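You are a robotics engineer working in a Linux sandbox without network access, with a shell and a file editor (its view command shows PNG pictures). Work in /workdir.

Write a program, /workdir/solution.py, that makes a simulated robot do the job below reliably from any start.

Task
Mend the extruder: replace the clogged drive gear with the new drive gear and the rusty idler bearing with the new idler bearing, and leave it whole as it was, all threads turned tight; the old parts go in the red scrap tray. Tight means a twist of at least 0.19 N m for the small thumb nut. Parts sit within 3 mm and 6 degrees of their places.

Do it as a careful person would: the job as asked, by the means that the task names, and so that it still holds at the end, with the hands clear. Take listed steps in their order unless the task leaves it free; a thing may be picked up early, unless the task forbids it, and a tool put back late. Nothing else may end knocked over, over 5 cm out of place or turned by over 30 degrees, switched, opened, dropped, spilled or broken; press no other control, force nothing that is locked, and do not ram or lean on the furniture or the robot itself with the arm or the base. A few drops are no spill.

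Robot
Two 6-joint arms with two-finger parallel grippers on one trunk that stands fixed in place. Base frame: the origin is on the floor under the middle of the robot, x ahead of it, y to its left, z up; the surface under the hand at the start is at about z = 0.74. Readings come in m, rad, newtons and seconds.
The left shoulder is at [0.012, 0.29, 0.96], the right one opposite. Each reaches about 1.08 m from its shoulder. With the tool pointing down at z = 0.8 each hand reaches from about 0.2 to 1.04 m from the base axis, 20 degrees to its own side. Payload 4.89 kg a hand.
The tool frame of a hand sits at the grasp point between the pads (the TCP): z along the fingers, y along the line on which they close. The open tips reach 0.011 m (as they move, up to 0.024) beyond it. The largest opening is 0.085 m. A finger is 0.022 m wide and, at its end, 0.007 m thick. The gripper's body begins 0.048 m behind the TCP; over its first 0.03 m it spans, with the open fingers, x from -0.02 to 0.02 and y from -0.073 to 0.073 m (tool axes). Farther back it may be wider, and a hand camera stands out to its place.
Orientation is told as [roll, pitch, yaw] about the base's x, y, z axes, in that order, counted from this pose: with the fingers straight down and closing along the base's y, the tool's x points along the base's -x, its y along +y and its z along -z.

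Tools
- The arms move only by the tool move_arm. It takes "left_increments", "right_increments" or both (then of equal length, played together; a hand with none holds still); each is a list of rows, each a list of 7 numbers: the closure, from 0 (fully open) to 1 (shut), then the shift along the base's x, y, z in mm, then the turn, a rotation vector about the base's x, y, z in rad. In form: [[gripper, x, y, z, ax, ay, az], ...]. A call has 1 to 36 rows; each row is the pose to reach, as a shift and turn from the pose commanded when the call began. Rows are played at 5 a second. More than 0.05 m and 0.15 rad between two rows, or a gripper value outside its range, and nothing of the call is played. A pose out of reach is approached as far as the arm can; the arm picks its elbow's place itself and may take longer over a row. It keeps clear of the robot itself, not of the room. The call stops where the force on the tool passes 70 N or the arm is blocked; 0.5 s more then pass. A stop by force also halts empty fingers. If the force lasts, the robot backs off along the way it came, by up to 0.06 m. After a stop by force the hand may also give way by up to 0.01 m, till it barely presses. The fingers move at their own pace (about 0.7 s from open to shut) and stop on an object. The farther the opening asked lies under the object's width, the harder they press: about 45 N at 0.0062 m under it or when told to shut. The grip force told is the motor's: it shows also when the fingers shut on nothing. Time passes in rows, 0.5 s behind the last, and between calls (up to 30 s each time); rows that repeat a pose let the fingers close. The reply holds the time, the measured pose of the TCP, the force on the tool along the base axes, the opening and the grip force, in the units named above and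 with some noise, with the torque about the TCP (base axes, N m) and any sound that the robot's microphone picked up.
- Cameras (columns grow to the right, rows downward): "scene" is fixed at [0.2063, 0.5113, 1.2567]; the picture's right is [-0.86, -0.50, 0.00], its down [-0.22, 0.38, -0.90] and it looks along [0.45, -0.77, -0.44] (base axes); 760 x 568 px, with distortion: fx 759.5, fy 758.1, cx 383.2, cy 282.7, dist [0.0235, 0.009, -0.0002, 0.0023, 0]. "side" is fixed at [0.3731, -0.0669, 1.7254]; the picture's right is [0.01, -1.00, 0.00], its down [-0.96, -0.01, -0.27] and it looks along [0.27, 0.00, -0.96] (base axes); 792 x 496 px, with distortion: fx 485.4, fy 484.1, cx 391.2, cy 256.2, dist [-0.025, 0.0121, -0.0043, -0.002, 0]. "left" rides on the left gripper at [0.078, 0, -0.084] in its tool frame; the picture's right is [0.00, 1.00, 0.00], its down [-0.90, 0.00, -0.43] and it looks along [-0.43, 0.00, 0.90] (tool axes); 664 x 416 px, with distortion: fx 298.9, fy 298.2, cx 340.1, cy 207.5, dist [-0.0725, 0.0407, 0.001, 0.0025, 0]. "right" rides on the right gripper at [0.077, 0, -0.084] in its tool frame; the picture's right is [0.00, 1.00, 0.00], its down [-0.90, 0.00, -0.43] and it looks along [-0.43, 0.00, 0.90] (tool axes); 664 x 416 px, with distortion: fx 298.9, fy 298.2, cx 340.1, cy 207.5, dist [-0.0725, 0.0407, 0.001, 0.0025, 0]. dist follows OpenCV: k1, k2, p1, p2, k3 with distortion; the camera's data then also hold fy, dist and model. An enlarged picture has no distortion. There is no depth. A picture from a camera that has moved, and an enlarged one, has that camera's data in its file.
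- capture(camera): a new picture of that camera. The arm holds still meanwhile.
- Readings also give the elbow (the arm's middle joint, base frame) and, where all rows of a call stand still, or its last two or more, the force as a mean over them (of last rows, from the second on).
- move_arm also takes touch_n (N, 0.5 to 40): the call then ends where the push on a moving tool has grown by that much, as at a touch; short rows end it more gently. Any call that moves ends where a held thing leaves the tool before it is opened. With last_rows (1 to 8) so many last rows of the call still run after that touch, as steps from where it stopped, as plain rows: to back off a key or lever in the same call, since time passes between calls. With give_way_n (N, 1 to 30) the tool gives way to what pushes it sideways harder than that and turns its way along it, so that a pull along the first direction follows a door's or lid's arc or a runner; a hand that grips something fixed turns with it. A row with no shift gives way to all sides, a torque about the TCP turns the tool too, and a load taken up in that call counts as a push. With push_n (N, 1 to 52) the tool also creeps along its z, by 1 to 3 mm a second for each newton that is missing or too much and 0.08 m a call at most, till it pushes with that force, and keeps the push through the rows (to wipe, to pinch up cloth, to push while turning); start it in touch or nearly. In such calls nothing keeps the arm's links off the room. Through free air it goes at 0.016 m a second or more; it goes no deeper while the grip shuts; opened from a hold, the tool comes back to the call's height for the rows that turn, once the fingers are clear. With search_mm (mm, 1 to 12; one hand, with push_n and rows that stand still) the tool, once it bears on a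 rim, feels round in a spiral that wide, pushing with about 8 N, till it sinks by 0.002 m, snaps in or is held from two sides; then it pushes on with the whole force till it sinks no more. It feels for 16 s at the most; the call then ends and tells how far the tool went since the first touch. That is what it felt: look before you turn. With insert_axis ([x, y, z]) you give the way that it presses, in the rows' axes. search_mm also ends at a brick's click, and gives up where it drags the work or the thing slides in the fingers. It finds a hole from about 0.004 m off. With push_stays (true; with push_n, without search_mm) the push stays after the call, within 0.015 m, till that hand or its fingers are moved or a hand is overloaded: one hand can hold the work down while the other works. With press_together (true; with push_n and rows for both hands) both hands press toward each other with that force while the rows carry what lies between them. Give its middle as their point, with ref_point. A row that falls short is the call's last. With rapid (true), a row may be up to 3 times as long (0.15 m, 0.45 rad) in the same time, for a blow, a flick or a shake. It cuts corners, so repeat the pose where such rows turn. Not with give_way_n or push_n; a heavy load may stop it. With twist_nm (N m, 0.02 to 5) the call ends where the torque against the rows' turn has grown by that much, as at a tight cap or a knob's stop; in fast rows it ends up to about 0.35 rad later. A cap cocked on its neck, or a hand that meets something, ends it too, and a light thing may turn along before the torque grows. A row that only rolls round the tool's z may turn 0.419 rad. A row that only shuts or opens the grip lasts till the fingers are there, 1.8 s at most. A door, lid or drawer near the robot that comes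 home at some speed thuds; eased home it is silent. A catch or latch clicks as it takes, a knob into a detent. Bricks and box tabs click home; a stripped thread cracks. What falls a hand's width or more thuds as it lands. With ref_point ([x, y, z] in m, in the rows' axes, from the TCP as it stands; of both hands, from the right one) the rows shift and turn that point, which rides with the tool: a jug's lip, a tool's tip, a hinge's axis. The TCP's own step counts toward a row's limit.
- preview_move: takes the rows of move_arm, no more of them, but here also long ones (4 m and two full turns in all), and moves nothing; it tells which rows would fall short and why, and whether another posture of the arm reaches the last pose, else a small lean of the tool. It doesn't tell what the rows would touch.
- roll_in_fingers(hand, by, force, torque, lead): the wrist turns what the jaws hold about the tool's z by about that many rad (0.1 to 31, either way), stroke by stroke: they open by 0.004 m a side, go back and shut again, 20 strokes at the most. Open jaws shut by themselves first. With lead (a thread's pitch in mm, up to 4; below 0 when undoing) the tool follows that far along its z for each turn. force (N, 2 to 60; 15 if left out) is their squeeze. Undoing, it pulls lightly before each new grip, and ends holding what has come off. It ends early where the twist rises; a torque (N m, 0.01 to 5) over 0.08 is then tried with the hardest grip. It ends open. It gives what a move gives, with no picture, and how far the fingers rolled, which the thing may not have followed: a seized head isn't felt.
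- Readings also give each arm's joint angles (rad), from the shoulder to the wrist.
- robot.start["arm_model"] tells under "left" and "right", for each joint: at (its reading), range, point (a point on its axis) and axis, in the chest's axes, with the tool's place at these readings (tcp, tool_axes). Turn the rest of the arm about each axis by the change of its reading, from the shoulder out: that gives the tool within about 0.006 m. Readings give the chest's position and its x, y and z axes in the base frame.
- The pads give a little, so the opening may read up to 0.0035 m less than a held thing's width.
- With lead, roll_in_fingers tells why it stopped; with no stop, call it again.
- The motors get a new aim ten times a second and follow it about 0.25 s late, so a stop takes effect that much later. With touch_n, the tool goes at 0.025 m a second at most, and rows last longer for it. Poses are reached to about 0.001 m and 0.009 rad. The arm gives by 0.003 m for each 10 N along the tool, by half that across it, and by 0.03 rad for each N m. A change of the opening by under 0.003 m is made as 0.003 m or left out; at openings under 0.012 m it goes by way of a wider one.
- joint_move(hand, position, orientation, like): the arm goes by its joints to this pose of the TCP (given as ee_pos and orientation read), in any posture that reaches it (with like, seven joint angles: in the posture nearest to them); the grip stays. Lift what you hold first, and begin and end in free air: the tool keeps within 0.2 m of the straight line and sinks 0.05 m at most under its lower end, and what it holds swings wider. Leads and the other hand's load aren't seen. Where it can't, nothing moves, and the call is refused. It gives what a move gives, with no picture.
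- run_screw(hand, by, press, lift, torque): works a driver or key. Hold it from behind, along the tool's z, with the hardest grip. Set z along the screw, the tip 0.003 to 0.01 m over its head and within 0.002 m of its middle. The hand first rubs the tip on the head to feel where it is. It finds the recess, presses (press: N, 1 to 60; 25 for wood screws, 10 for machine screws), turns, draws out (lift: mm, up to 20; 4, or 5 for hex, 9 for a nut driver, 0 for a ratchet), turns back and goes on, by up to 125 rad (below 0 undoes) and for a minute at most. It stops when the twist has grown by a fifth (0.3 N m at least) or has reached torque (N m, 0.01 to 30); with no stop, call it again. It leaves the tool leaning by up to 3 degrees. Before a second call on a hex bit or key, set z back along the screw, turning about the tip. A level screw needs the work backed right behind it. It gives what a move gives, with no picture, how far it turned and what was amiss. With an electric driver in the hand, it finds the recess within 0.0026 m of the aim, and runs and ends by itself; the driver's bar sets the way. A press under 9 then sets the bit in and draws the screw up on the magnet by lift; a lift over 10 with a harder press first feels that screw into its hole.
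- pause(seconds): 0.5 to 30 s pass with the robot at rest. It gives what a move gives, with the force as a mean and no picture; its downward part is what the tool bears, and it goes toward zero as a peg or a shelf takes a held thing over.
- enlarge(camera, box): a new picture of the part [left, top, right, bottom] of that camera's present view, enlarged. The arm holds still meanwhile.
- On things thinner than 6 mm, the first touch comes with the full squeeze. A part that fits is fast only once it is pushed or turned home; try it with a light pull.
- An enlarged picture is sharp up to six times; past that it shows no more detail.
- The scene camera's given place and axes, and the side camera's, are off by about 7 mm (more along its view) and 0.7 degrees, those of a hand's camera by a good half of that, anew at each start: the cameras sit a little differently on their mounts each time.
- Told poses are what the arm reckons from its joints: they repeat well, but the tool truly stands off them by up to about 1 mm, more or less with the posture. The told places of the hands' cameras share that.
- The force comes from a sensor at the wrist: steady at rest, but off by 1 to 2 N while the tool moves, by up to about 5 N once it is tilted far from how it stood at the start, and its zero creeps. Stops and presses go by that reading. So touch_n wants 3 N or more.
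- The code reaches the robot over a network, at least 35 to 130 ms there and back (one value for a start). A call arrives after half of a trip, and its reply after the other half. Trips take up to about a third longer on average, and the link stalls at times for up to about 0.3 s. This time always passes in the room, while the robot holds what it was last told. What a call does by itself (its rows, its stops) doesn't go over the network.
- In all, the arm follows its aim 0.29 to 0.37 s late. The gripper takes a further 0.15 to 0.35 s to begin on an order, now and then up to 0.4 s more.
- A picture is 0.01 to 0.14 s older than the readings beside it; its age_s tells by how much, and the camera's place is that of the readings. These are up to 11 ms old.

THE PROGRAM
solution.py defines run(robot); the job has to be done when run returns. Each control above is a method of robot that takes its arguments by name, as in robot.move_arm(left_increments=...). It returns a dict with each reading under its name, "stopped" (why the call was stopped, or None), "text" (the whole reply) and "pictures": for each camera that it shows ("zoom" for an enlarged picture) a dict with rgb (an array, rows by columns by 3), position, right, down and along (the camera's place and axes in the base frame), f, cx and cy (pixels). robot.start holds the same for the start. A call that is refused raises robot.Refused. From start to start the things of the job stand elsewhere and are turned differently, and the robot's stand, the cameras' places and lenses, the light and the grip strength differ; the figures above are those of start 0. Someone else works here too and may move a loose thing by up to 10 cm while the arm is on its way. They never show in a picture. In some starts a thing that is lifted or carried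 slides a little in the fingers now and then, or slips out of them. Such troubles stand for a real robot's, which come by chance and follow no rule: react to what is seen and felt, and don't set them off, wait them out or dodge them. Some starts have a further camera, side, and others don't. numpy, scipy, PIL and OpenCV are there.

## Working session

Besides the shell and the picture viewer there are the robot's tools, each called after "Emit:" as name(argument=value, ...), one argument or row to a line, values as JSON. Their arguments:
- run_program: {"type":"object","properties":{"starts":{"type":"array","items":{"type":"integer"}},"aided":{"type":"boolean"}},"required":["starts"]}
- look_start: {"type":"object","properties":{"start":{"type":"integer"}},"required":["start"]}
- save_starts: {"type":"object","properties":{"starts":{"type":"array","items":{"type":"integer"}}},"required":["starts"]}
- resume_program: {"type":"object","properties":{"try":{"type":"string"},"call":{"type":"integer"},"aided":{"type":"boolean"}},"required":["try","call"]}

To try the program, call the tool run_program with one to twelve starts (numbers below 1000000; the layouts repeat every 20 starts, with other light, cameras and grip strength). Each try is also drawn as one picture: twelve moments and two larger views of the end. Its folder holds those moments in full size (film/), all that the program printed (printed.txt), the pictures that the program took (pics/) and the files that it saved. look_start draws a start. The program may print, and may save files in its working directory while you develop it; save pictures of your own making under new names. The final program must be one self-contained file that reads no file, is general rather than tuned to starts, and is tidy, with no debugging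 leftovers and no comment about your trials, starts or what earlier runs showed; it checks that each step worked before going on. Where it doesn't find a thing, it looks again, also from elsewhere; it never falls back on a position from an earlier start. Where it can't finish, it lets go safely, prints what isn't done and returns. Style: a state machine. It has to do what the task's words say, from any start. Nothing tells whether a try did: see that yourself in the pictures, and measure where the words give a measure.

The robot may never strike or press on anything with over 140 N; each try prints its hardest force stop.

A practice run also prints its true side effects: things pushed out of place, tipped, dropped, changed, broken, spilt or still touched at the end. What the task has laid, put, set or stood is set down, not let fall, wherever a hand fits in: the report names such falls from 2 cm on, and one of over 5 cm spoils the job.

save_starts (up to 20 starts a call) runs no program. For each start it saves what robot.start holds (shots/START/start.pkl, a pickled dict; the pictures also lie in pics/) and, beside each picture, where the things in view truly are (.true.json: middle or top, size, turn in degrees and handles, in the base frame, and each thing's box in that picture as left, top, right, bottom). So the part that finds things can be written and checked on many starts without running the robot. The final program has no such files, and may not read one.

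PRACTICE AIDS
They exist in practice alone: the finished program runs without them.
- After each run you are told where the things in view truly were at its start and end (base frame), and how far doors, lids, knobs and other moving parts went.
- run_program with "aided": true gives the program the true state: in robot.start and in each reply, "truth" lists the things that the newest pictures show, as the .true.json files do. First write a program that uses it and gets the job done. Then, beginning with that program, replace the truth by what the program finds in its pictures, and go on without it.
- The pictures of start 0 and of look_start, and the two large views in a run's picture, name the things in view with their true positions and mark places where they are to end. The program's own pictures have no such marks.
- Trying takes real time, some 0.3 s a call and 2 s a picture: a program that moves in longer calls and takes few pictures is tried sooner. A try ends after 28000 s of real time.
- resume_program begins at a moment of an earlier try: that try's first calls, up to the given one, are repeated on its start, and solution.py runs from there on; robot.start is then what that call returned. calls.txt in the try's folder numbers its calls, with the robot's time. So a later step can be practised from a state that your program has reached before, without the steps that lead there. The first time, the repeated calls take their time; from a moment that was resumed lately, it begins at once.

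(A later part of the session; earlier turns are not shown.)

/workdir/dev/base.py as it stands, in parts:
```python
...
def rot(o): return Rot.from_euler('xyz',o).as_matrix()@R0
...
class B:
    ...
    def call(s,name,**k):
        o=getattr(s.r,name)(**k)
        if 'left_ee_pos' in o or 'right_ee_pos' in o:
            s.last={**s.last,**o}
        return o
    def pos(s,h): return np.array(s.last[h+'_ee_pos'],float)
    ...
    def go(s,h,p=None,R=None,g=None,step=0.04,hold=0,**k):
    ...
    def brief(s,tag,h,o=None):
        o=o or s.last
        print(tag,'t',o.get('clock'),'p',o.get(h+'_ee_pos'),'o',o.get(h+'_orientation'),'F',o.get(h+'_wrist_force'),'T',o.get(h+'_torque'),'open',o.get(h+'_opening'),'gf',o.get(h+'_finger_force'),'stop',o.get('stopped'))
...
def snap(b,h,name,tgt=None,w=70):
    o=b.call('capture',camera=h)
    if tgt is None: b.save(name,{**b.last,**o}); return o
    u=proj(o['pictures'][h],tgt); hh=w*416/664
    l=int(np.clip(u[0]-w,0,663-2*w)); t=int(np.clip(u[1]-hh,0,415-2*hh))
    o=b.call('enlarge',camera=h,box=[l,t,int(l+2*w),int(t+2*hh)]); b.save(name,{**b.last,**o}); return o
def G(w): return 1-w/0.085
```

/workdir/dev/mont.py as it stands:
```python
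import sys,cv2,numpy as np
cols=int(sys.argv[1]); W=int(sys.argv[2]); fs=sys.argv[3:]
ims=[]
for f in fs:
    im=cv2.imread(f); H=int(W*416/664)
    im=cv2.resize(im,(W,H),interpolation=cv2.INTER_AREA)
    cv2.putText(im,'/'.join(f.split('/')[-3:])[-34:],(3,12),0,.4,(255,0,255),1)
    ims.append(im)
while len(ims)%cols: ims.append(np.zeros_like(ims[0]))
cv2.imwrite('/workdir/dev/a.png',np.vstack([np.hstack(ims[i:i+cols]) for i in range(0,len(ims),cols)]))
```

Emit:
resume_program(
  try="003_start20",
  call=23,
  aided=true,
)

```text
start 20: the program ran to its end; ended at 253 s after 9 calls; force stops 0; side effects: ex nut1 is still touched; picture: runs/004_start20/film.png
truly, at the start (base frame, m): extruder body middle [0.549, -0.067, 0.787], turned -152.0 degrees; new drive gear middle [0.665, -0.197, 0.747], turned -149.0 degrees; new idler bearing middle [0.721, 0.106, 0.749], turned 66.0 degrees; extruder cover middle [0.549, -0.067, 0.807], turned -152.0 degrees; small thumb nut middle [0.582, -0.05, 0.826], turned -152.0 degrees; small thumb nut middle [0.516, -0.084, 0.826], turned -152.0 degrees; clogged drive gear middle [0.559, -0.062, 0.801], turned -152.0 degrees; rusty idler bearing middle [0.539, -0.072, 0.801], turned -152.0 degrees; red scrap tray top [0.69, -0.353, 0.744], turned -73.0 degrees; scrap tray middle [0.69, -0.353, 0.752], turned -73.0 degrees; extruder spares tray middle [0.668, 0.143, 0.744], turned -91.0 degrees
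truly, at the end (base frame, m): extruder body middle [0.548, -0.068, 0.787], turned -152.0 degrees; new drive gear middle [0.665, -0.197, 0.747], turned -149.0 degrees; new idler bearing middle [0.721, 0.106, 0.749], turned 66.0 degrees; extruder cover middle [0.548, -0.068, 0.807], turned -152.0 degrees; small thumb nut middle [0.581, -0.05, 0.826], turned -152.0 degrees; small thumb nut middle [0.516, -0.085, 0.837], turned -47.0 degrees; clogged drive gear middle [0.558, -0.062, 0.801], turned -152.0 degrees; rusty idler bearing middle [0.539, -0.073, 0.801], turned -152.0 degrees; red scrap tray top [0.69, -0.353, 0.744], turned -73.0 degrees; extruder spares tray middle [0.668, 0.143, 0.744], turned -91.0 degrees; scrap tray middle [0.69, -0.353, 0.752], turned -73.0 degrees; leaflet middle [0.911, -0.074, 0.873], turned -80.0 degrees
roll t 128.7 p [0.5157, -0.0844, 0.85] o [-0.012, -0.002, 0.892] F [-0.4, 0.1, -0.3] T [0.0, -0.09, -0.01] open 0.0377 gf 0.1 stop None
fingers rolled: -12.566 | strokes: 6
[([0.581, -0.05, 0.826], -152.0), ([0.516, -0.084, 0.828], 15.0)]
roll t 198.7 p [0.5156, -0.084, 0.8529] o [-0.024, -0.007, 0.883] F [-0.3, 0.3, 0.2] T [-0.02, -0.04, 0.0] open 0.0377 gf 0.0 stop None
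fingers rolled: -12.566 | strokes: 6
[([0.581, -0.05, 0.826], -152.0), ([0.516, -0.085, 0.83], 14.0)]
roll t 253.2 p [0.5153, -0.0852, 0.8603] o [-0.007, 0.023, 2.983] F [-0.1, -0.2, -0.5] T [0.04, -0.06, 0.0] open 0.0249 gf 44.5 stop it has come off its thread and is still held
fingers rolled: -11.519 | strokes: 5 | stopped: it has come off its thread and is still held
[([0.581, -0.05, 0.826], -152.0), ([0.516, -0.085, 0.837], -47.0)]
```

```bash
cd /workdir; tail -4 runs/004_start20/calls.txt; cat > dev/t4.py <<'E'
def tail(o): return ' | '.join(o['text'].split('chest axes')[1].split('\n')[1:])
def mv(b,h,rows,**k): return b.call('move_arm',**{h+'_increments':[[float(x) for x in r] for r in rows]},**k)
def run(robot):
    b=B(robot); h='right'; b.g[h]=1
    b.go(h,b.pos(h)+[0,0,0.03],step=0.005); b.brief('up',h)
    snap(b,h,'held',b.pos(h)-[0,0,0.02])
    b.go(h,[0.42,-0.2,0.88],rot([0,0,0])); b.brief('over',h)
    b.go(h,[0.42,-0.2,0.775]); b.brief('low',h)
    b.go(h,[0.42,-0.2,0.755],step=0.002,touch_n=3); b.brief('touch',h)
    b.go(h,g=G(0.04),hold=2)
    b.go(h,[0.42,-0.2,0.85]); b.brief('up',h)
    g=G(0.04)
    for i in range(2):
        b.call('pause',seconds=1); b.brief('pause',h)
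    for d in ([.3,0,0],[.3,0,0],[.3,0,0],[-.3,0,0],[-.3,0,0],[-.3,0,0],[0,.3,0],[0,.3,0],[0,.3,0],[0,-.3,0],[0,-.3,0],[0,-.3,0],[20,0,0],[-20,0,0],[0,20,0],[0,-20,0],[0,0,20],[0,0,-20]):
        o=mv(b,h,[[g,*d,0,0,0]]); p1=o[h+'_ee_pos']
        o=b.call('pause',seconds=1); print(d,p1,o[h+'_ee_pos'],o[h+'_orientation'],o[h+'_joint angles'],o.get(h+'_mean force'))
    print(o['text'])
E
cat dev/base.py dev/t4.py > solution.py
```

```text
29 198.9 s enlarge
30 253.2 s roll_in_fingers
31 253.3 s capture
32 253.4 s enlarge
```

Emit:
resume_program(
  try="004_start20",
  call=32,
  aided=true,
)

```text
start 20: the program ran to its end; ended at 316 s after 46 calls; force stops 0; side effects: none; picture: runs/005_start20/film.png
truly, at the start (base frame, m): extruder body middle [0.549, -0.067, 0.787], turned -152.0 degrees; new drive gear middle [0.665, -0.197, 0.747], turned -149.0 degrees; new idler bearing middle [0.721, 0.106, 0.749], turned 66.0 degrees; extruder cover middle [0.549, -0.067, 0.807], turned -152.0 degrees; small thumb nut middle [0.582, -0.05, 0.826], turned -152.0 degrees; small thumb nut middle [0.516, -0.084, 0.826], turned -152.0 degrees; clogged drive gear middle [0.559, -0.062, 0.801], turned -152.0 degrees; rusty idler bearing middle [0.539, -0.072, 0.801], turned -152.0 degrees; red scrap tray top [0.69, -0.353, 0.744], turned -73.0 degrees; scrap tray middle [0.69, -0.353, 0.752], turned -73.0 degrees; extruder spares tray middle [0.668, 0.143, 0.744], turned -91.0 degrees
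truly, at the end (base frame, m): extruder body middle [0.548, -0.068, 0.787], turned -152.0 degrees; new drive gear middle [0.665, -0.197, 0.747], turned -149.0 degrees; new idler bearing middle [0.721, 0.106, 0.749], turned 66.0 degrees; extruder cover middle [0.548, -0.068, 0.807], turned -152.0 degrees; small thumb nut middle [0.581, -0.05, 0.826], turned -152.0 degrees; small thumb nut middle [0.42, -0.201, 0.746], turned 142.0 degrees; clogged drive gear middle [0.558, -0.062, 0.801], turned -152.0 degrees; rusty idler bearing middle [0.539, -0.073, 0.801], turned -152.0 degrees; red scrap tray top [0.69, -0.353, 0.744], turned -73.0 degrees; scrap tray middle [0.69, -0.353, 0.752], turned -73.0 degrees; extruder spares tray middle [0.668, 0.143, 0.744], turned -91.0 degrees
0.0, -0.001] [0.227, 0.091, 0.0, 2.318, 2.409, 1.571, 0.229] [-0.47, 0.08, -0.51]
[0, 0.3, 0] [0.4203, -0.1994, 0.8498] [0.4203, -0.1994, 0.8498] [0.0, 0.0, -0.001] [0.227, 0.091, 0.0, 2.318, 2.409, 1.571, 0.229] [-0.48, 0.07, -0.51]
[0, 0.3, 0] [0.4206, -0.1986, 0.8501] [0.4206, -0.1986, 0.8501] [0.0, 0.0, -0.001] [0.229, 0.093, 0.0, 2.316, 2.409, 1.571, 0.23] [-0.62, -0.07, -0.06]
[0, -0.3, 0] [0.4204, -0.1994, 0.85] [0.4204, -0.1992, 0.85] [0.0, 0.0, -0.001] [0.227, 0.091, 0.0, 2.318, 2.409, 1.571, 0.229] [-0.54, 0.27, -0.1]
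[0, -0.3, 0] [0.4204, -0.1992, 0.85] [0.4204, -0.1992, 0.85] [0.0, 0.0, -0.001] [0.227, 0.091, 0.0, 2.318, 2.409, 1.571, 0.229] [-0.54, 0.25, -0.15]
[0, -0.3, 0] [0.4204, -0.1992, 0.85] [0.4204, -0.1992, 0.85] [0.0, 0.0, -0.001] [0.227, 0.091, 0.0, 2.318, 2.409, 1.571, 0.229] [-0.55, 0.26, -0.18]
[20, 0, 0] [0.4401, -0.2, 0.8501] [0.44, -0.2, 0.8501] [0.0, 0.0, -0.001] [0.215, 0.127, 0.0, 2.274, 2.402, 1.571, 0.216] [-1.44, 0.53, 0.33]
[-20, 0, 0] [0.4203, -0.1996, 0.8498] [0.4204, -0.1996, 0.8498] [0.0, 0.0, -0.001] [0.227, 0.091, 0.0, 2.318, 2.409, 1.571, 0.227] [0.19, 0.26, -0.31]
[0, 20, 0] [0.4203, -0.1799, 0.85] [0.4203, -0.1798, 0.85] [0.0, 0.0, -0.001] [0.274, 0.113, 0.0, 2.292, 2.405, 1.571, 0.276] [-0.59, -0.12, -0.2]
[0, -20, 0] [0.4201, -0.1995, 0.8498] [0.4202, -0.1996, 0.8498] [0.0, 0.0, -0.001] [0.227, 0.091, 0.0, 2.318, 2.409, 1.571, 0.227] [-0.82, 0.25, 0.43]
[0, 0, 20] [0.4204, -0.1996, 0.8703] [0.4203, -0.1996, 0.8702] [0.0, 0.0, -0.001] [0.227, 0.044, 0.0, 2.295, 2.339, 1.571, 0.227] [-0.39, 0.36, -0.72]
[0, 0, -20] [0.42, -0.1996, 0.8502] [0.4199, -0.1996, 0.8503] [0.0, 0.0, -0.001] [0.227, 0.089, 0.0, 2.32, 2.409, 1.571, 0.227] [0.0, 0.39, 0.1]
clock: 316.4
left_ee_pos: [0.5001, 0.4196, 1.0498]
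left_orientation: [0.0, 0.0, 0.0]
left_wrist_force: [-0.2, 0.0, 0.0]
left_mean force: [-0.32, -0.07, 0.03]
left_torque: [-0.01, -0.01, -0.01]
left_opening: 0.0853
left_finger_force: 0.0
left_joint angles: [-0.309, -0.148, 0.0, 1.948, 1.799, 1.571, -0.309]
left_elbow: [0.002, 0.3939, 1.3799]
right_ee_pos: [0.4199, -0.1996, 0.8503]
right_orientation: [0.0, 0.0, -0.001]
right_wrist_force: [0.2, 0.4, 0.0]
right_mean force: [0.0, 0.39, 0.1]
right_torque: [-0.06, 0.02, 0.02]
right_opening: 0.0397
right_finger_force: 0.0
right_joint angles: [0.227, 0.089, 0.0, 2.32, 2.409, 1.571, 0.227]
right_elbow: [0.0951, -0.405, 1.3828]
chest position: [0.0001, 0.0001, 0.9599]
chest axes: [[1.0, 0.0, 0.0], [0.0, 1.0, 0.0], [0.0, 0.0, 1.0]]
```

```bash
cd /workdir; head -28 runs/005*/printed.txt | cut -c1-190
```

```text
up t 255.6 p [0.5152, -0.0851, 0.8898] o [-0.007, 0.023, 2.983] F [-0.2, -0.3, -0.9] T [0.06, -0.06, -0.01] open 0.0249 gf 44.8 stop None
over t 261.0 p [0.4198, -0.1997, 0.8805] o [0.0, 0.0, -0.001] F [0.7, 0.5, 0.0] T [-0.07, 0.08, 0.0] open 0.0249 gf 44.5 stop None
low t 262.4 p [0.4201, -0.2004, 0.7758] o [0.0, 0.0, -0.001] F [-0.6, 0.1, 0.6] T [0.01, -0.12, -0.01] open 0.0249 gf 44.8 stop None
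touch t 264.0 p [0.42, -0.2005, 0.7694] o [0.0, 0.0, -0.001] F [-0.1, 0.1, 1.2] T [0.0, -0.05, 0.0] open 0.0249 gf 44.3 stop stopped in row 5 (right hand): the force on the tool changed by a
up t 267.1 p [0.4202, -0.1997, 0.8501] o [0.0, 0.0, -0.001] F [-0.4, 0.3, -0.9] T [-0.03, -0.05, 0.0] open 0.0397 gf 0.0 stop None
pause t 268.7 p [0.4204, -0.1996, 0.8501] o [0.0, 0.0, -0.001] F [-0.1, 0.3, -0.9] T [-0.04, -0.02, -0.01] open 0.0397 gf 0.1 stop None
pause t 270.3 p [0.4204, -0.1996, 0.8501] o [0.0, 0.0, -0.001] F [-0.2, 0.4, -0.7] T [-0.04, -0.02, -0.01] open 0.0397 gf 0.1 stop None
[0.3, 0, 0] [0.4204, -0.1996, 0.8501] [0.4204, -0.1996, 0.8501] [0.0, 0.0, -0.001] [0.227, 0.091, 0.0, 2.318, 2.409, 1.571, 0.229] [-0.11, 0.32, -0.78]
[0.3, 0, 0] [0.421, -0.1998, 0.8501] [0.421, -0.1998, 0.8501] [0.0, 0.0, -0.001] [0.225, 0.091, 0.0, 2.318, 2.409, 1.571, 0.227] [-0.09, 0.4, -0.72]
[0.3, 0, 0] [0.421, -0.1998, 0.8501] [0.421, -0.1998, 0.8501] [0.0, 0.0, -0.001] [0.225, 0.091, 0.0, 2.318, 2.409, 1.571, 0.227] [-0.1, 0.4, -0.73]
[-0.3, 0, 0] [0.421, -0.1998, 0.8501] [0.421, -0.1998, 0.8501] [0.0, 0.0, -0.001] [0.225, 0.091, 0.0, 2.318, 2.409, 1.571, 0.227] [-0.1, 0.4, -0.77]
[-0.3, 0, 0] [0.421, -0.1998, 0.8501] [0.421, -0.1998, 0.8501] [0.0, 0.0, -0.001] [0.225, 0.091, 0.0, 2.318, 2.409, 1.571, 0.227] [-0.1, 0.36, -0.78]
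[-0.3, 0, 0] [0.4203, -0.1994, 0.8498] [0.4203, -0.1994, 0.8498] [0.0, 0.0, -0.001] [0.227, 0.091, 0.0, 2.318, 2.409, 1.571, 0.229] [-0.46, 0.08, -0.5]
[0, 0.3, 0] [0.4203, -0.1994, 0.8498] [0.4203, -0.1994, 0.8498] [0.0, 0.0, -0.001] [0.227, 0.091, 0.0, 2.318, 2.409, 1.571, 0.229] [-0.47, 0.08, -0.51]
[0, 0.3, 0] [0.4203, -0.1994, 0.8498] [0.4203, -0.1994, 0.8498] [0.0, 0.0, -0.001] [0.227, 0.091, 0.0, 2.318, 2.409, 1.571, 0.229] [-0.48, 0.07, -0.51]
[0, 0.3, 0] [0.4206, -0.1986, 0.8501] [0.4206, -0.1986, 0.8501] [0.0, 0.0, -0.001] [0.229, 0.093, 0.0, 2.316, 2.409, 1.571, 0.23] [-0.62, -0.07, -0.06]
[0, -0.3, 0] [0.4204, -0.1994, 0.85] [0.4204, -0.1992, 0.85] [0.0, 0.0, -0.001] [0.227, 0.091, 0.0, 2.318, 2.409, 1.571, 0.229] [-0.54, 0.27, -0.1]
[0, -0.3, 0] [0.4204, -0.1992, 0.85] [0.4204, -0.1992, 0.85] [0.0, 0.0, -0.001] [0.227, 0.091, 0.0, 2.318, 2.409, 1.571, 0.229] [-0.54, 0.25, -0.15]
[0, -0.3, 0] [0.4204, -0.1992, 0.85] [0.4204, -0.1992, 0.85] [0.0, 0.0, -0.001] [0.227, 0.091, 0.0, 2.318, 2.409, 1.571, 0.229] [-0.55, 0.26, -0.18]
[20, 0, 0] [0.4401, -0.2, 0.8501] [0.44, -0.2, 0.8501] [0.0, 0.0, -0.001] [0.215, 0.127, 0.0, 2.274, 2.402, 1.571, 0.216] [-1.44, 0.53, 0.33]
[-20, 0, 0] [0.4203, -0.1996, 0.8498] [0.4204, -0.1996, 0.8498] [0.0, 0.0, -0.001] [0.227, 0.091, 0.0, 2.318, 2.409, 1.571, 0.227] [0.19, 0.26, -0.31]
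[0, 20, 0] [0.4203, -0.1799, 0.85] [0.4203, -0.1798, 0.85] [0.0, 0.0, -0.001] [0.274, 0.113, 0.0, 2.292, 2.405, 1.571, 0.276] [-0.59, -0.12, -0.2]
[0, -20, 0] [0.4201, -0.1995, 0.8498] [0.4202, -0.1996, 0.8498] [0.0, 0.0, -0.001] [0.227, 0.091, 0.0, 2.318, 2.409, 1.571, 0.227] [-0.82, 0.25, 0.43]
[0, 0, 20] [0.4204, -0.1996, 0.8703] [0.4203, -0.1996, 0.8702] [0.0, 0.0, -0.001] [0.227, 0.044, 0.0, 2.295, 2.339, 1.571, 0.227] [-0.39, 0.36, -0.72]
[0, 0, -20] [0.42, -0.1996, 0.8502] [0.4199, -0.1996, 0.8503] [0.0, 0.0, -0.001] [0.227, 0.089, 0.0, 2.32, 2.409, 1.571, 0.227] [0.0, 0.39, 0.1]
clock: 316.4
left_ee_pos: [0.5001, 0.4196, 1.0498]
left_orientation: [0.0, 0.0, 0.0]
```

```bash
cd /workdir; cat >> dev/base.py <<'E'
def tail(o): return ' | '.join(o['text'].split('chest axes')[1].split('\n')[1:])
def mv(b,h,rows,**k):
    b.g[h]=rows[-1][0]
    return b.call('move_arm',**{h+'_increments':[[float(x) for x in r] for r in rows]},**k)
def yawto(b,h,yaw):
    cur=b.last[h+'_orientation'][2]; q=b.last[h+'_joint angles']
    return yaw-cur
def spin(b,h,q7):
    q=b.last[h+'_joint angles'][6]; d=(q7-q)*(1 if h=='left' else -1); n=int(np.ceil(abs(d)/0.41))
    return mv(b,h,[[b.g[h],0,0,0,0,0,d*i/n] for i in range(1,n+1)])
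T0=time.time()
def rt(): return round(time.time()-T0,1)
E
cat > dev/t5.py <<'E'
def run(robot):
    b=B(robot); h='right'; b.g[h]=G(0.035)
    n=np.array([0.581,-0.050,0.826])
    b.go(h,[0.42,-0.2,0.88]); b.go(h,[n[0],n[1],0.88]); print(rt())
    spin(b,h,2.7); b.brief('spun',h); print(rt(), b.last[h+'_joint angles'])
    b.go(h,[n[0],n[1],0.8455],R=rot([0,0,b.last[h+'_orientation'][2]]),step=0.02); b.brief('at',h)
    N=13; A=5.3; L=A/2/np.pi
    for k in range(10):
        o=mv(b,h,[[1,0,0,0,0,0,0]]); b.brief('grip',h)
        try:
            o=mv(b,h,[[1,0,0,L*i/N,0,0,A*i/N] for i in range(1,N+1)])
        except robot.Refused as e:
            print('refused',e); o=mv(b,h,[[1,0,0,L*i/N,0,0,A*i/N] for i in range(1,N+1)],rapid=True)
        b.brief(' turned',h)
        if k>=5:
            o=mv(b,h,[[1,0,0,1.5,0,0,0]]*3); b.brief('  pull',h); print(o.get(h+'_mean force'))
            if o[h+'_wrist_force'][2]>-2.0: break
            mv(b,h,[[1,0,0,-1.5,0,0,0]])
        g=G(0.033)
        o=mv(b,h,[[g,0,0,0,0,0,0]]+[[g,0,0,0,0,0,-A*i/N] for i in range(1,N+1)]); b.brief(' back',h); print(rt(),[(t['centre'],t['yaw']) for t in o['truth'] if t['name'] in('small thumb nut','extruder body')])
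E
cat dev/base.py dev/t5.py > solution.py; tail -1 runs/005*/calls.txt
```

```text
78 316.4 s pause
```

Emit:
resume_program(
  try="005_start20",
  call=40,
  aided=true,
)

```text
start 20: the program ran to its end; ended at 346 s after 32 calls; force stops 0; side effects: ex nut0 is still touched; picture: runs/006_start20/film.png
truly, at the start (base frame, m): extruder body middle [0.549, -0.067, 0.787], turned -152.0 degrees; new drive gear middle [0.665, -0.197, 0.747], turned -149.0 degrees; new idler bearing middle [0.721, 0.106, 0.749], turned 66.0 degrees; extruder cover middle [0.549, -0.067, 0.807], turned -152.0 degrees; small thumb nut middle [0.582, -0.05, 0.826], turned -152.0 degrees; small thumb nut middle [0.516, -0.084, 0.826], turned -152.0 degrees; clogged drive gear middle [0.559, -0.062, 0.801], turned -152.0 degrees; rusty idler bearing middle [0.539, -0.072, 0.801], turned -152.0 degrees; red scrap tray top [0.69, -0.353, 0.744], turned -73.0 degrees; scrap tray middle [0.69, -0.353, 0.752], turned -73.0 degrees; extruder spares tray middle [0.668, 0.143, 0.744], turned -91.0 degrees
truly, at the end (base frame, m): extruder body middle [0.549, -0.067, 0.787], turned -152.0 degrees; new drive gear middle [0.665, -0.197, 0.747], turned -149.0 degrees; new idler bearing middle [0.721, 0.106, 0.749], turned 66.0 degrees; extruder cover middle [0.549, -0.067, 0.807], turned -152.0 degrees; small thumb nut middle [0.581, -0.05, 0.833], turned 117.0 degrees; small thumb nut middle [0.42, -0.2, 0.746], turned 140.0 degrees; clogged drive gear middle [0.558, -0.062, 0.801], turned -152.0 degrees; rusty idler bearing middle [0.539, -0.073, 0.801], turned -152.0 degrees; red scrap tray top [0.69, -0.353, 0.744], turned -73.0 degrees; extruder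 spares tray middle [0.668, 0.143, 0.744], turned -91.0 degrees; leaflet middle [0.911, -0.074, 0.873], turned -80.0 degrees; scrap tray middle [0.69, -0.353, 0.752], turned -73.0 degrees
.291] F [0.2, -0.3, -0.4] T [0.03, 0.04, -0.01] open 0.0336 gf 0.2 stop None
78.9 [([0.548, -0.068, 0.787], -152.0), ([0.581, -0.05, 0.829], -17.0), ([0.42, -0.2, 0.746], 140.0)]
grip t 310.5 p [0.5809, -0.0499, 0.8484] o [0.002, -0.002, -2.291] F [0.1, 0.0, -0.4] T [0.03, 0.05, -0.01] open 0.0249 gf 44.8 stop None
 turned t 313.9 p [0.581, -0.05, 0.8492] o [0.002, -0.002, 3.006] F [-0.1, 0.4, 0.3] T [-0.04, -0.04, -0.01] open 0.0249 gf 45.1 stop None
 back t 317.8 p [0.5809, -0.05, 0.8493] o [0.005, -0.002, -2.29] F [-0.1, -0.4, 0.4] T [0.06, -0.02, 0.0] open 0.0336 gf 0.0 stop None
91.9 [([0.549, -0.068, 0.787], -152.0), ([0.581, -0.05, 0.83], -74.0), ([0.42, -0.2, 0.746], 140.0)]
grip t 319.1 p [0.5809, -0.0499, 0.8494] o [0.005, -0.002, -2.29] F [-0.4, -0.3, 0.3] T [0.01, -0.06, 0.01] open 0.0249 gf 44.7 stop None
 turned t 322.5 p [0.5813, -0.0497, 0.8501] o [0.005, -0.002, 3.005] F [-0.2, 0.5, -0.1] T [-0.02, -0.09, -0.05] open 0.0249 gf 44.6 stop None
  pull t 323.9 p [0.5813, -0.0497, 0.8501] o [0.005, -0.002, 3.005] F [-0.5, 0.2, -3.4] T [0.01, -0.12, -0.03] open 0.0249 gf 45.3 stop None
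[-0.32, 0.51, -2.99]
 back t 328.8 p [0.5814, -0.0496, 0.8498] o [0.0, -0.003, -2.286] F [-1.0, 0.2, -0.3] T [-0.03, -0.15, -0.01] open 0.0336 gf 0.0 stop None
108.2 [([0.548, -0.067, 0.787], -152.0), ([0.581, -0.05, 0.831], -130.0), ([0.42, -0.2, 0.746], 140.0)]
grip t 330.2 p [0.5814, -0.0495, 0.8499] o [0.0, -0.003, -2.288] F [-0.6, 0.2, -0.1] T [0.03, -0.04, 0.0] open 0.0249 gf 45.0 stop None
 turned t 333.6 p [0.5813, -0.0499, 0.8508] o [-0.002, -0.002, 3.011] F [-0.2, 0.9, -0.3] T [-0.07, -0.07, -0.04] open 0.0249 gf 45.1 stop None
  pull t 335.0 p [0.5814, -0.0499, 0.8508] o [-0.002, -0.002, 3.011] F [-0.4, 0.4, -3.5] T [-0.03, -0.1, -0.02] open 0.0249 gf 44.6 stop None
[-0.11, 0.78, -3.07]
 back t 339.8 p [0.5814, -0.0498, 0.8507] o [0.0, -0.004, -2.287] F [-0.4, 0.2, 0.2] T [-0.03, -0.07, -0.02] open 0.0336 gf 0.0 stop None
123.5 [([0.548, -0.067, 0.787], -152.0), ([0.581, -0.05, 0.832], 174.0), ([0.42, -0.2, 0.746], 140.0)]
grip t 341.1 p [0.5813, -0.0496, 0.8507] o [0.0, -0.004, -2.288] F [-1.1, 1.3, 0.4] T [-0.03, -0.06, 0.0] open 0.0249 gf 44.4 stop None
 turned t 344.5 p [0.581, -0.0498, 0.8514] o [0.005, -0.005, 3.011] F [-0.1, 0.5, 0.5] T [-0.06, -0.02, 0.0] open 0.0249 gf 44.9 stop None
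  pull t 345.9 p [0.5809, -0.0498, 0.8526] o [0.005, -0.005, 3.011] F [-0.2, 0.8, -0.3] T [-0.08, -0.04, -0.01] open 0.0249 gf 44.8 stop None
[-0.28, 0.62, -0.27]
```

```bash
cd /workdir; cat runs/006*/printed.txt | cut -c1-170
```

```text
18.3
spun t 273.0 p [0.581, -0.0495, 0.8805] o [-0.001, 0.0, -2.292] F [-0.6, -0.3, -0.3] T [0.05, -0.1, 0.0] open 0.0348 gf 0.0 stop None
19.8 [0.407, 0.482, 0.0, 1.667, 2.147, 1.569, 2.698]
at t 274.2 p [0.5812, -0.0506, 0.8453] o [-0.001, -0.002, -2.292] F [-0.2, 0.3, 0.4] T [-0.02, -0.05, 0.0] open 0.0348 gf 0.1 stop None
grip t 275.7 p [0.5809, -0.0503, 0.8453] o [-0.003, -0.002, -2.292] F [-1.8, 1.8, 1.1] T [-0.21, -0.07, 0.04] open 0.0249 gf 45.0 stop None
 turned t 279.2 p [0.5806, -0.0499, 0.846] o [-0.002, 0.0, 3.014] F [-3.0, 1.8, 0.0] T [-0.19, -0.06, 0.0] open 0.0249 gf 45.0 stop None
 back t 283.0 p [0.5809, -0.05, 0.8461] o [0.0, -0.003, -2.291] F [-0.5, 1.0, -0.1] T [-0.13, -0.08, -0.01] open 0.0336 gf 0.0 stop None
36.9 [([0.548, -0.068, 0.787], -152.0), ([0.581, -0.05, 0.827], 152.0), ([0.42, -0.2, 0.746], 140.0)]
grip t 284.5 p [0.5808, -0.0499, 0.8462] o [0.0, -0.003, -2.293] F [-0.5, 0.9, -0.2] T [-0.11, -0.08, -0.01] open 0.0249 gf 44.9 stop None
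 turned t 287.9 p [0.581, -0.0499, 0.8471] o [0.002, -0.004, 3.005] F [-0.4, -0.3, 0.3] T [0.01, -0.07, -0.04] open 0.0249 gf 44.7 stop None
 back t 291.7 p [0.5809, -0.0499, 0.8466] o [0.003, -0.002, -2.292] F [-0.9, 0.1, 0.4] T [0.01, -0.12, 0.01] open 0.0336 gf 0.0 stop None
52.3 [([0.548, -0.068, 0.787], -152.0), ([0.581, -0.05, 0.827], 96.0), ([0.42, -0.2, 0.746], 140.0)]
grip t 293.0 p [0.581, -0.0499, 0.8466] o [0.003, -0.002, -2.293] F [-0.6, 0.2, 0.7] T [-0.01, -0.08, 0.0] open 0.0249 gf 44.8 stop None
 turned t 296.4 p [0.581, -0.0498, 0.8474] o [0.004, -0.001, 3.006] F [-0.5, 0.3, -0.3] T [-0.07, -0.05, -0.05] open 0.0249 gf 44.8 stop None
 back t 300.2 p [0.5811, -0.0497, 0.8476] o [0.0, -0.004, -2.291] F [-0.4, -0.5, -0.5] T [0.06, -0.08, -0.01] open 0.0336 gf 0.0 stop None
66.3 [([0.548, -0.068, 0.787], -152.0), ([0.581, -0.05, 0.828], 39.0), ([0.42, -0.2, 0.746], 140.0)]
grip t 301.5 p [0.581, -0.05, 0.8477] o [0.0, -0.004, -2.293] F [0.1, -0.3, -0.1] T [0.01, -0.04, 0.01] open 0.0249 gf 44.9 stop None
 turned t 304.9 p [0.581, -0.05, 0.8486] o [-0.002, -0.004, 3.006] F [-0.6, 0.4, -0.6] T [-0.07, -0.11, -0.02] open 0.0249 gf 44.2 stop None
 back t 309.0 p [0.5809, -0.0499, 0.8484] o [0.002, -0.002, -2.291] F [0.2, -0.3, -0.4] T [0.03, 0.04, -0.01] open 0.0336 gf 0.2 stop None
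78.9 [([0.548, -0.068, 0.787], -152.0), ([0.581, -0.05, 0.829], -17.0), ([0.42, -0.2, 0.746], 140.0)]
grip t 310.5 p [0.5809, -0.0499, 0.8484] o [0.002, -0.002, -2.291] F [0.1, 0.0, -0.4] T [0.03, 0.05, -0.01] open 0.0249 gf 44.8 stop None
 turned t 313.9 p [0.581, -0.05, 0.8492] o [0.002, -0.002, 3.006] F [-0.1, 0.4, 0.3] T [-0.04, -0.04, -0.01] open 0.0249 gf 45.1 stop None
 back t 317.8 p [0.5809, -0.05, 0.8493] o [0.005, -0.002, -2.29] F [-0.1, -0.4, 0.4] T [0.06, -0.02, 0.0] open 0.0336 gf 0.0 stop None
91.9 [([0.549, -0.068, 0.787], -152.0), ([0.581, -0.05, 0.83], -74.0), ([0.42, -0.2, 0.746], 140.0)]
grip t 319.1 p [0.5809, -0.0499, 0.8494] o [0.005, -0.002, -2.29] F [-0.4, -0.3, 0.3] T [0.01, -0.06, 0.01] open 0.0249 gf 44.7 stop None
 turned t 322.5 p [0.5813, -0.0497, 0.8501] o [0.005, -0.002, 3.005] F [-0.2, 0.5, -0.1] T [-0.02, -0.09, -0.05] open 0.0249 gf 44.6 stop None
  pull t 323.9 p [0.5813, -0.0497, 0.8501] o [0.005, -0.002, 3.005] F [-0.5, 0.2, -3.4] T [0.01, -0.12, -0.03] open 0.0249 gf 45.3 stop None
[-0.32, 0.51, -2.99]
 back t 328.8 p [0.5814, -0.0496, 0.8498] o [0.0, -0.003, -2.286] F [-1.0, 0.2, -0.3] T [-0.03, -0.15, -0.01] open 0.0336 gf 0.0 stop None
108.2 [([0.548, -0.067, 0.787], -152.0), ([0.581, -0.05, 0.831], -130.0), ([0.42, -0.2, 0.746], 140.0)]
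grip t 330.2 p [0.5814, -0.0495, 0.8499] o [0.0, -0.003, -2.288] F [-0.6, 0.2, -0.1] T [0.03, -0.04, 0.0] open 0.0249 gf 45.0 stop None
 turned t 333.6 p [0.5813, -0.0499, 0.8508] o [-0.002, -0.002, 3.011] F [-0.2, 0.9, -0.3] T [-0.07, -0.07, -0.04] open 0.0249 gf 45.1 stop None
  pull t 335.0 p [0.5814, -0.0499, 0.8508] o [-0.002, -0.002, 3.011] F [-0.4, 0.4, -3.5] T [-0.03, -0.1, -0.02] open 0.0249 gf 44.6 stop None
[-0.11, 0.78, -3.07]
 back t 339.8 p [0.5814, -0.0498, 0.8507] o [0.0, -0.004, -2.287] F [-0.4, 0.2, 0.2] T [-0.03, -0.07, -0.02] open 0.0336 gf 0.0 stop None
123.5 [([0.548, -0.067, 0.787], -152.0), ([0.581, -0.05, 0.832], 174.0), ([0.42, -0.2, 0.746], 140.0)]
grip t 341.1 p [0.5813, -0.0496, 0.8507] o [0.0, -0.004, -2.288] F [-1.1, 1.3, 0.4] T [-0.03, -0.06, 0.0] open 0.0249 gf 44.4 stop None
 turned t 344.5 p [0.581, -0.0498, 0.8514] o [0.005, -0.005, 3.011] F [-0.1, 0.5, 0.5] T [-0.06, -0.02, 0.0] open 0.0249 gf 44.9 stop None
  pull t 345.9 p [0.5809, -0.0498, 0.8526] o [0.005, -0.005, 3.011] F [-0.2, 0.8, -0.3] T [-0.08, -0.04, -0.01] open 0.0249 gf 44.8 stop None
[-0.28, 0.62, -0.27]
```

```bash
cd /workdir; cat > dev/t6.py <<'E'
def run(robot):
    b=B(robot); h='right'; b.g[h]=1
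    b.go(h,b.pos(h)+[0,0,0.03],step=0.01); b.brief('up',h)
    spin(b,h,0.3)
    b.go(h,[0.42,-0.26,0.88],rot([0,0,0]))
    b.go(h,[0.42,-0.26,0.768]); b.brief('low',h)
    b.go(h,[0.42,-0.26,0.755],step=0.002,touch_n=3); b.brief('touch',h)
    b.go(h,g=G(0.044))
    b.go(h,[0.42,-0.26,0.88])
    ex=np.array([0.5485,-0.0673,0.82]); yaw=np.radians(28)
    b.go(h,[ex[0],ex[1],0.88],rot([0,0,yaw]))
    snap(b,h,'cover',ex,w=110)
    b.go(h,[ex[0],ex[1],0.834],step=0.005,touch_n=4); b.brief('at cover',h)
    b.go(h,g=1); b.brief('grip',h)
    snap(b,h,'covergrip',ex,w=160)
    b.go(h,b.pos(h)+[0,0,0.055],step=0.005,touch_n=6); b.brief('lift',h)
    snap(b,h,'coverheld',b.pos(h)-[0,0,0.015],w=160)
    b.go(h,[0.42,-0.12,0.89],rot([0,0,0]))
    b.go(h,[0.42,-0.12,0.785])
    b.go(h,[0.42,-0.12,0.77],step=0.002,touch_n=3); b.brief('touch',h)
    b.go(h,g=G(0.06))
    b.go(h,[0.42,-0.12,0.88])
    for i,(yw,pt,hh) in enumerate([(yaw,0,0.04),(yaw,0.44,0.06),(yaw-np.pi/2,0,0.04),(yaw-np.pi/2,-0.85,0.05)]):
        R=rot([0,pt,yw])
        tgt=np.array([ex[0],ex[1],0.805])
        p=tgt-R[:,2]*(hh+0.025)
        if pt>0: p=tgt+[0,0,0.17]-R@np.array([0.077,0,-0.084])
        b.go(h,b.pos(h)+[0,0,0.02])
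        o=b.go(h,p,R,g=0); b.brief('v',h)
        snap(b,h,f'deck{i}',tgt,w=110)
E
cat dev/base.py dev/t6.py > solution.py; tail -1 runs/006*/calls.txt
```

```text
72 345.9 s move_arm
```

Emit:
resume_program(
  try="006_start20",
  call=72,
  aided=true,
)

```text
start 20: the program ran to its end; ended at 389 s after 38 calls; force stops 0; side effects: none; picture: runs/007_start20/film.png
truly, at the start (base frame, m): extruder body middle [0.549, -0.067, 0.787], turned -152.0 degrees; new drive gear middle [0.665, -0.197, 0.747], turned -149.0 degrees; new idler bearing middle [0.721, 0.106, 0.749], turned 66.0 degrees; extruder cover middle [0.549, -0.067, 0.807], turned -152.0 degrees; small thumb nut middle [0.582, -0.05, 0.826], turned -152.0 degrees; small thumb nut middle [0.516, -0.084, 0.826], turned -152.0 degrees; clogged drive gear middle [0.559, -0.062, 0.801], turned -152.0 degrees; rusty idler bearing middle [0.539, -0.072, 0.801], turned -152.0 degrees; red scrap tray top [0.69, -0.353, 0.744], turned -73.0 degrees; scrap tray middle [0.69, -0.353, 0.752], turned -73.0 degrees; extruder spares tray middle [0.668, 0.143, 0.744], turned -91.0 degrees
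truly, at the end (base frame, m): extruder body middle [0.549, -0.067, 0.787], turned -152.0 degrees; new drive gear middle [0.665, -0.197, 0.747], turned -149.0 degrees; new idler bearing middle [0.721, 0.106, 0.749], turned 66.0 degrees; extruder cover middle [0.42, -0.12, 0.753], turned -180.0 degrees; small thumb nut middle [0.42, -0.26, 0.746], turned -56.0 degrees; small thumb nut middle [0.42, -0.2, 0.746], turned 140.0 degrees; clogged drive gear middle [0.558, -0.062, 0.801], turned -152.0 degrees; rusty idler bearing middle [0.539, -0.073, 0.801], turned -152.0 degrees; red scrap tray top [0.69, -0.353, 0.744], turned -73.0 degrees; extruder spares tray middle [0.668, 0.143, 0.744], turned -91.0 degrees; leaflet middle [0.911, -0.074, 0.873], turned -80.0 degrees; scrap tray middle [0.69, -0.353, 0.752], turned -73.0 degrees
up t 347.4 p [0.5809, -0.0496, 0.883] o [0.005, -0.005, 3.011] F [0.0, 0.7, -0.2] T [-0.1, -0.02, 0.0] open 0.0249 gf 44.8 stop None
low t 353.4 p [0.4199, -0.2602, 0.7681] o [-0.002, 0.0, -0.007] F [0.0, 0.2, 0.4] T [-0.03, -0.04, 0.02] open 0.0249 gf 44.9 stop None
touch t 354.7 p [0.4197, -0.2602, 0.7651] o [-0.002, 0.001, -0.009] F [-0.2, 0.5, 0.5] T [-0.07, -0.03, 0.0] open 0.0249 gf 45.2 stop stopped in row 4 (right hand): the force on the tool changed by as much as was asked; the commanded pose now lies on the row's line, as far along as the tool got
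at cover t 362.4 p [0.5485, -0.0675, 0.8339] o [-0.002, 0.002, 0.491] F [-0.2, 0.3, 0.9] T [-0.03, -0.06, 0.01] open 0.0435 gf 0.1 stop None
grip t 364.5 p [0.5485, -0.0675, 0.8342] o [-0.002, 0.002, 0.491] F [-0.1, 0.2, 1.1] T [0.0, -0.07, 0.02] open 0.0319 gf 45.6 stop None
lift t 367.9 p [0.5481, -0.0676, 0.8889] o [-0.002, 0.002, 0.491] F [-0.4, 0.1, -0.1] T [0.0, -0.07, 0.0] open 0.0319 gf 44.6 stop None
touch t 372.6 p [0.4202, -0.1203, 0.7802] o [-0.002, -0.002, 0.003] F [0.2, 0.5, 1.1] T [-0.02, -0.02, 0.01] open 0.0319 gf 45.1 stop stopped in row 5 (right hand): the force on the tool changed by as much as was asked; the commanded pose now lies on the row's line, as far along as the tool got
v t 377.9 p [0.549, -0.0674, 0.8698] o [0.005, 0.0, 0.487] F [-0.3, 0.1, 0.5] T [-0.01, -0.07, -0.01] open 0.0853 gf 0.0 stop None
v t 380.7 p [0.5779, -0.0504, 0.8671] o [0.0, 0.445, 0.49] F [0.0, 2.4, 0.4] T [-0.26, -0.03, 0.12] open 0.0853 gf 0.0 stop None
v t 385.0 p [0.5496, -0.0678, 0.8705] o [0.0, -0.002, -1.08] F [-0.3, 0.7, 0.5] T [-0.09, -0.05, -0.01] open 0.0853 gf 0.1 stop None
v t 388.5 p [0.5217, -0.0171, 0.8546] o [-0.002, -0.848, -1.086] F [0.3, 0.5, -0.6] T [-0.08, -0.04, -0.06] open 0.0853 gf 0.1 stop None
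```

```bash
cd /workdir/runs/007*; cat printed.txt | cut -c1-170; python3 /workdir/dev/mont.py 2 664 deck?_zoom.png covergrip_zoom.png coverheld_zoom.png
```

```text
up t 347.4 p [0.5809, -0.0496, 0.883] o [0.005, -0.005, 3.011] F [0.0, 0.7, -0.2] T [-0.1, -0.02, 0.0] open 0.0249 gf 44.8 stop None
low t 353.4 p [0.4199, -0.2602, 0.7681] o [-0.002, 0.0, -0.007] F [0.0, 0.2, 0.4] T [-0.03, -0.04, 0.02] open 0.0249 gf 44.9 stop None
touch t 354.7 p [0.4197, -0.2602, 0.7651] o [-0.002, 0.001, -0.009] F [-0.2, 0.5, 0.5] T [-0.07, -0.03, 0.0] open 0.0249 gf 45.2 stop stopped in row 4 (right hand): the f
at cover t 362.4 p [0.5485, -0.0675, 0.8339] o [-0.002, 0.002, 0.491] F [-0.2, 0.3, 0.9] T [-0.03, -0.06, 0.01] open 0.0435 gf 0.1 stop None
grip t 364.5 p [0.5485, -0.0675, 0.8342] o [-0.002, 0.002, 0.491] F [-0.1, 0.2, 1.1] T [0.0, -0.07, 0.02] open 0.0319 gf 45.6 stop None
lift t 367.9 p [0.5481, -0.0676, 0.8889] o [-0.002, 0.002, 0.491] F [-0.4, 0.1, -0.1] T [0.0, -0.07, 0.0] open 0.0319 gf 44.6 stop None
touch t 372.6 p [0.4202, -0.1203, 0.7802] o [-0.002, -0.002, 0.003] F [0.2, 0.5, 1.1] T [-0.02, -0.02, 0.01] open 0.0319 gf 45.1 stop stopped in row 5 (right hand): the f
v t 377.9 p [0.549, -0.0674, 0.8698] o [0.005, 0.0, 0.487] F [-0.3, 0.1, 0.5] T [-0.01, -0.07, -0.01] open 0.0853 gf 0.0 stop None
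v t 380.7 p [0.5779, -0.0504, 0.8671] o [0.0, 0.445, 0.49] F [0.0, 2.4, 0.4] T [-0.26, -0.03, 0.12] open 0.0853 gf 0.0 stop None
v t 385.0 p [0.5496, -0.0678, 0.8705] o [0.0, -0.002, -1.08] F [-0.3, 0.7, 0.5] T [-0.09, -0.05, -0.01] open 0.0853 gf 0.1 stop None
v t 388.5 p [0.5217, -0.0171, 0.8546] o [-0.002, -0.848, -1.086] F [0.3, 0.5, -0.6] T [-0.08, -0.04, -0.06] open 0.0853 gf 0.1 stop None
```

View /workdir/dev/a.png

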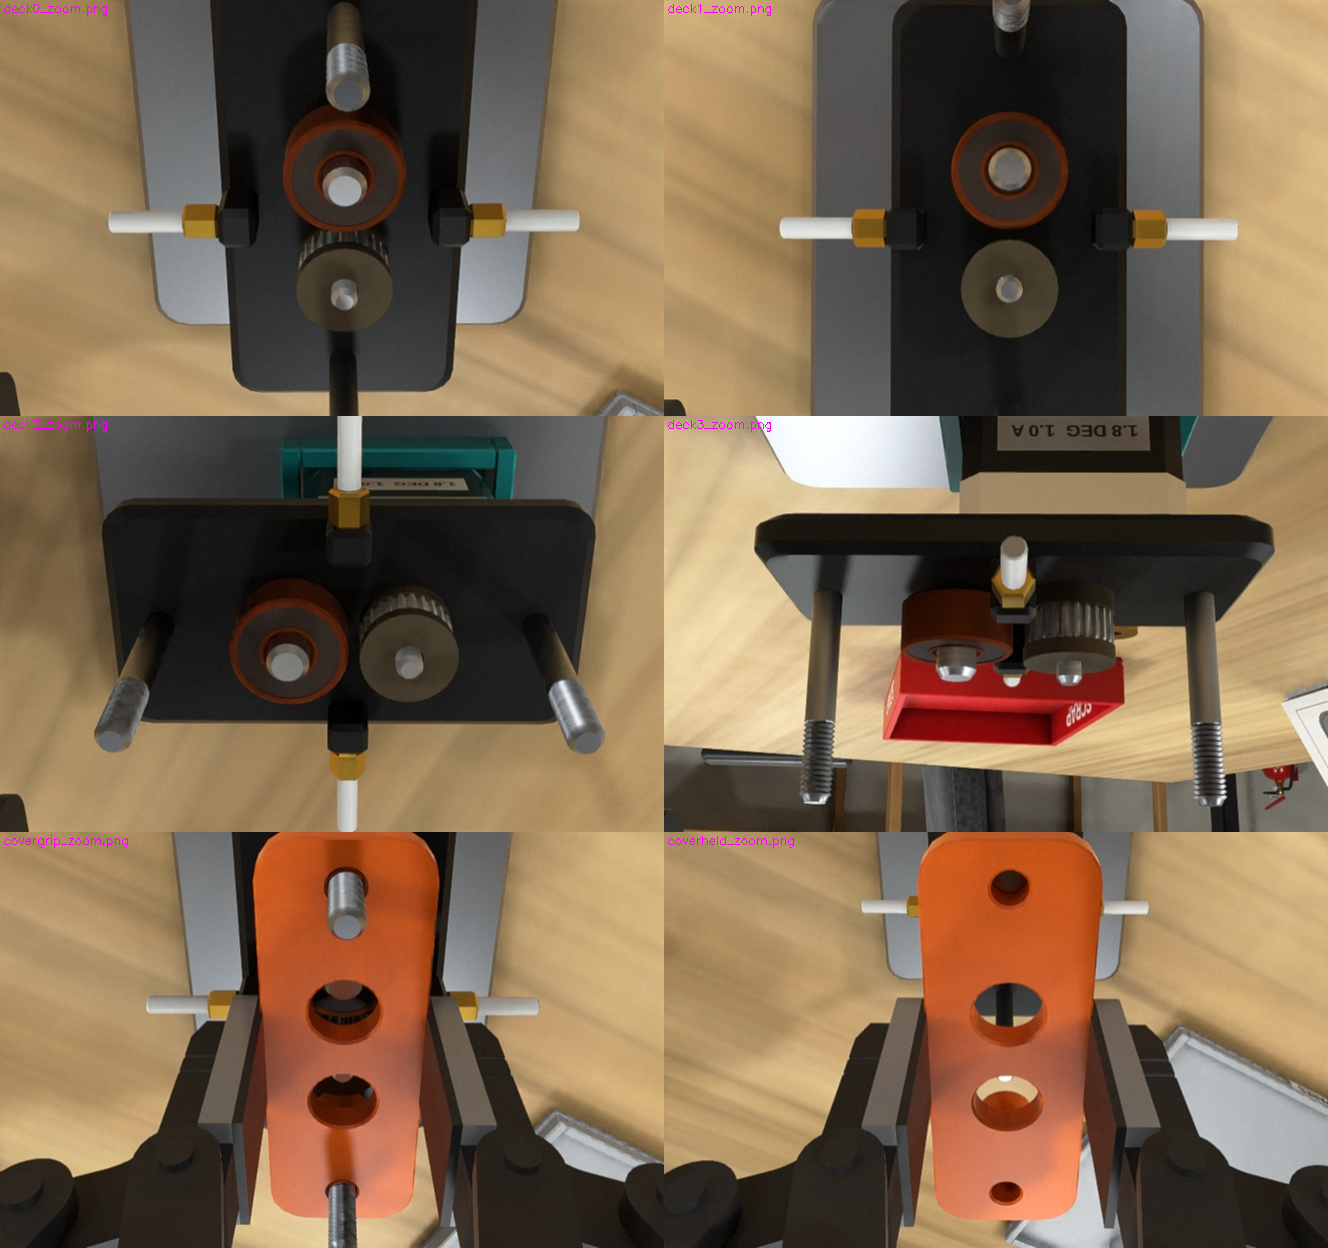

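```bash
cd /workdir; cat > dev/t7.py <<'E'
def run(robot):
    b=B(robot); h='right'
    ex=np.array([0.5485,-0.0673,0.]); yaw=np.radians(28); u=np.array([np.cos(yaw),np.sin(yaw),0]); Z=np.array([0,0,1.])
    R=rot([0,0,yaw])
    b.go(h,[0.52,-0.04,0.9],rot([0,0,0]))
    for name,sg,w,z in(('og',1,0.018,0.7975),('ob',-1,0.022,0.7975)):
        p=ex+u*sg*0.017
        b.go(h,p+Z*0.875,R,g=G(w+0.008))
        b.go(h,p+Z*(z+0.0238),step=0.005,touch_n=4); b.brief('at '+name,h)
        b.go(h,g=1); b.brief('grip',h)
        snap(b,h,name+'_grip',b.pos(h)-Z*0.018,w=70)
        b.go(h,b.pos(h)+Z*0.02,step=0.004,touch_n=5); b.brief('lift',h)
        b.go(h,p+Z*0.875); b.brief('lifted',h)
        snap(b,h,name+'_held',b.pos(h)-Z*0.018,w=70)
        q=np.array([0.69,-0.353+0.025*sg,0])
        b.go(h,q+Z*0.875)
        b.go(h,q+Z*0.78)
        b.go(h,q+Z*0.76,step=0.003,touch_n=3); b.brief('touch',h)
        b.go(h,g=G(w+0.008))
        b.go(h,q+Z*0.875)
    b.go(h,ex+Z*0.87,R,g=0)
    snap(b,h,'bare0',ex+Z*0.81,w=110)
    R2=rot([0,-0.95,yaw-np.pi/2])
    b.go(h,ex+Z*0.805-R2[:,2]*0.085,R2)
    snap(b,h,'bare1',ex+Z*0.81,w=110)
    b.go(h,[0.52,-0.04,0.9],rot([0,0,0]))
    for name,sg,w,pp,z0,zs in(('ng',1,0.018,[0.665,-0.197,0],0.74,0.794),('nb',-1,0.022,[0.721,0.106,0],0.744,0.796)):
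        pp=np.array(pp); p=pp+np.array([sg*0.006,0,0])
        b.go(h,p+Z*0.875,rot([0,0,0]),g=G(0.04))
        b.go(h,p+Z*0.81)
        snap(b,h,name+'_over',pp+Z*0.75,w=70)
        b.go(h,p+Z*(z0+0.0025+0.0238),step=0.01,touch_n=4,g=G(0.032)); b.brief('at '+name,h)
        b.go(h,g=1); b.brief('grip',h)
        b.go(h,p+Z*0.875)
        p=ex+u*sg*0.017
        b.go(h,p+Z*0.875,R)
        b.go(h,p+Z*0.845)
        snap(b,h,name+'_held',b.pos(h)-Z*0.018,w=70)
        o=b.go(h,p+Z*(zs+0.0238),step=0.002,touch_n=5); b.brief('insert',h)
        snap(b,h,name+'_in',b.pos(h)-Z*0.018,w=70)
        o=mv(b,h,[[1,0,0,0,0,0,0]]*3,push_n=8,search_mm=3); b.brief('search',h); print(tail(o))
        b.go(h,g=G(w+0.008))
        b.go(h,p+Z*0.875)
E
cat dev/base.py dev/t7.py > solution.py; tail -1 runs/007*/calls.txt
```

```text
110 388.7 s enlarge
```

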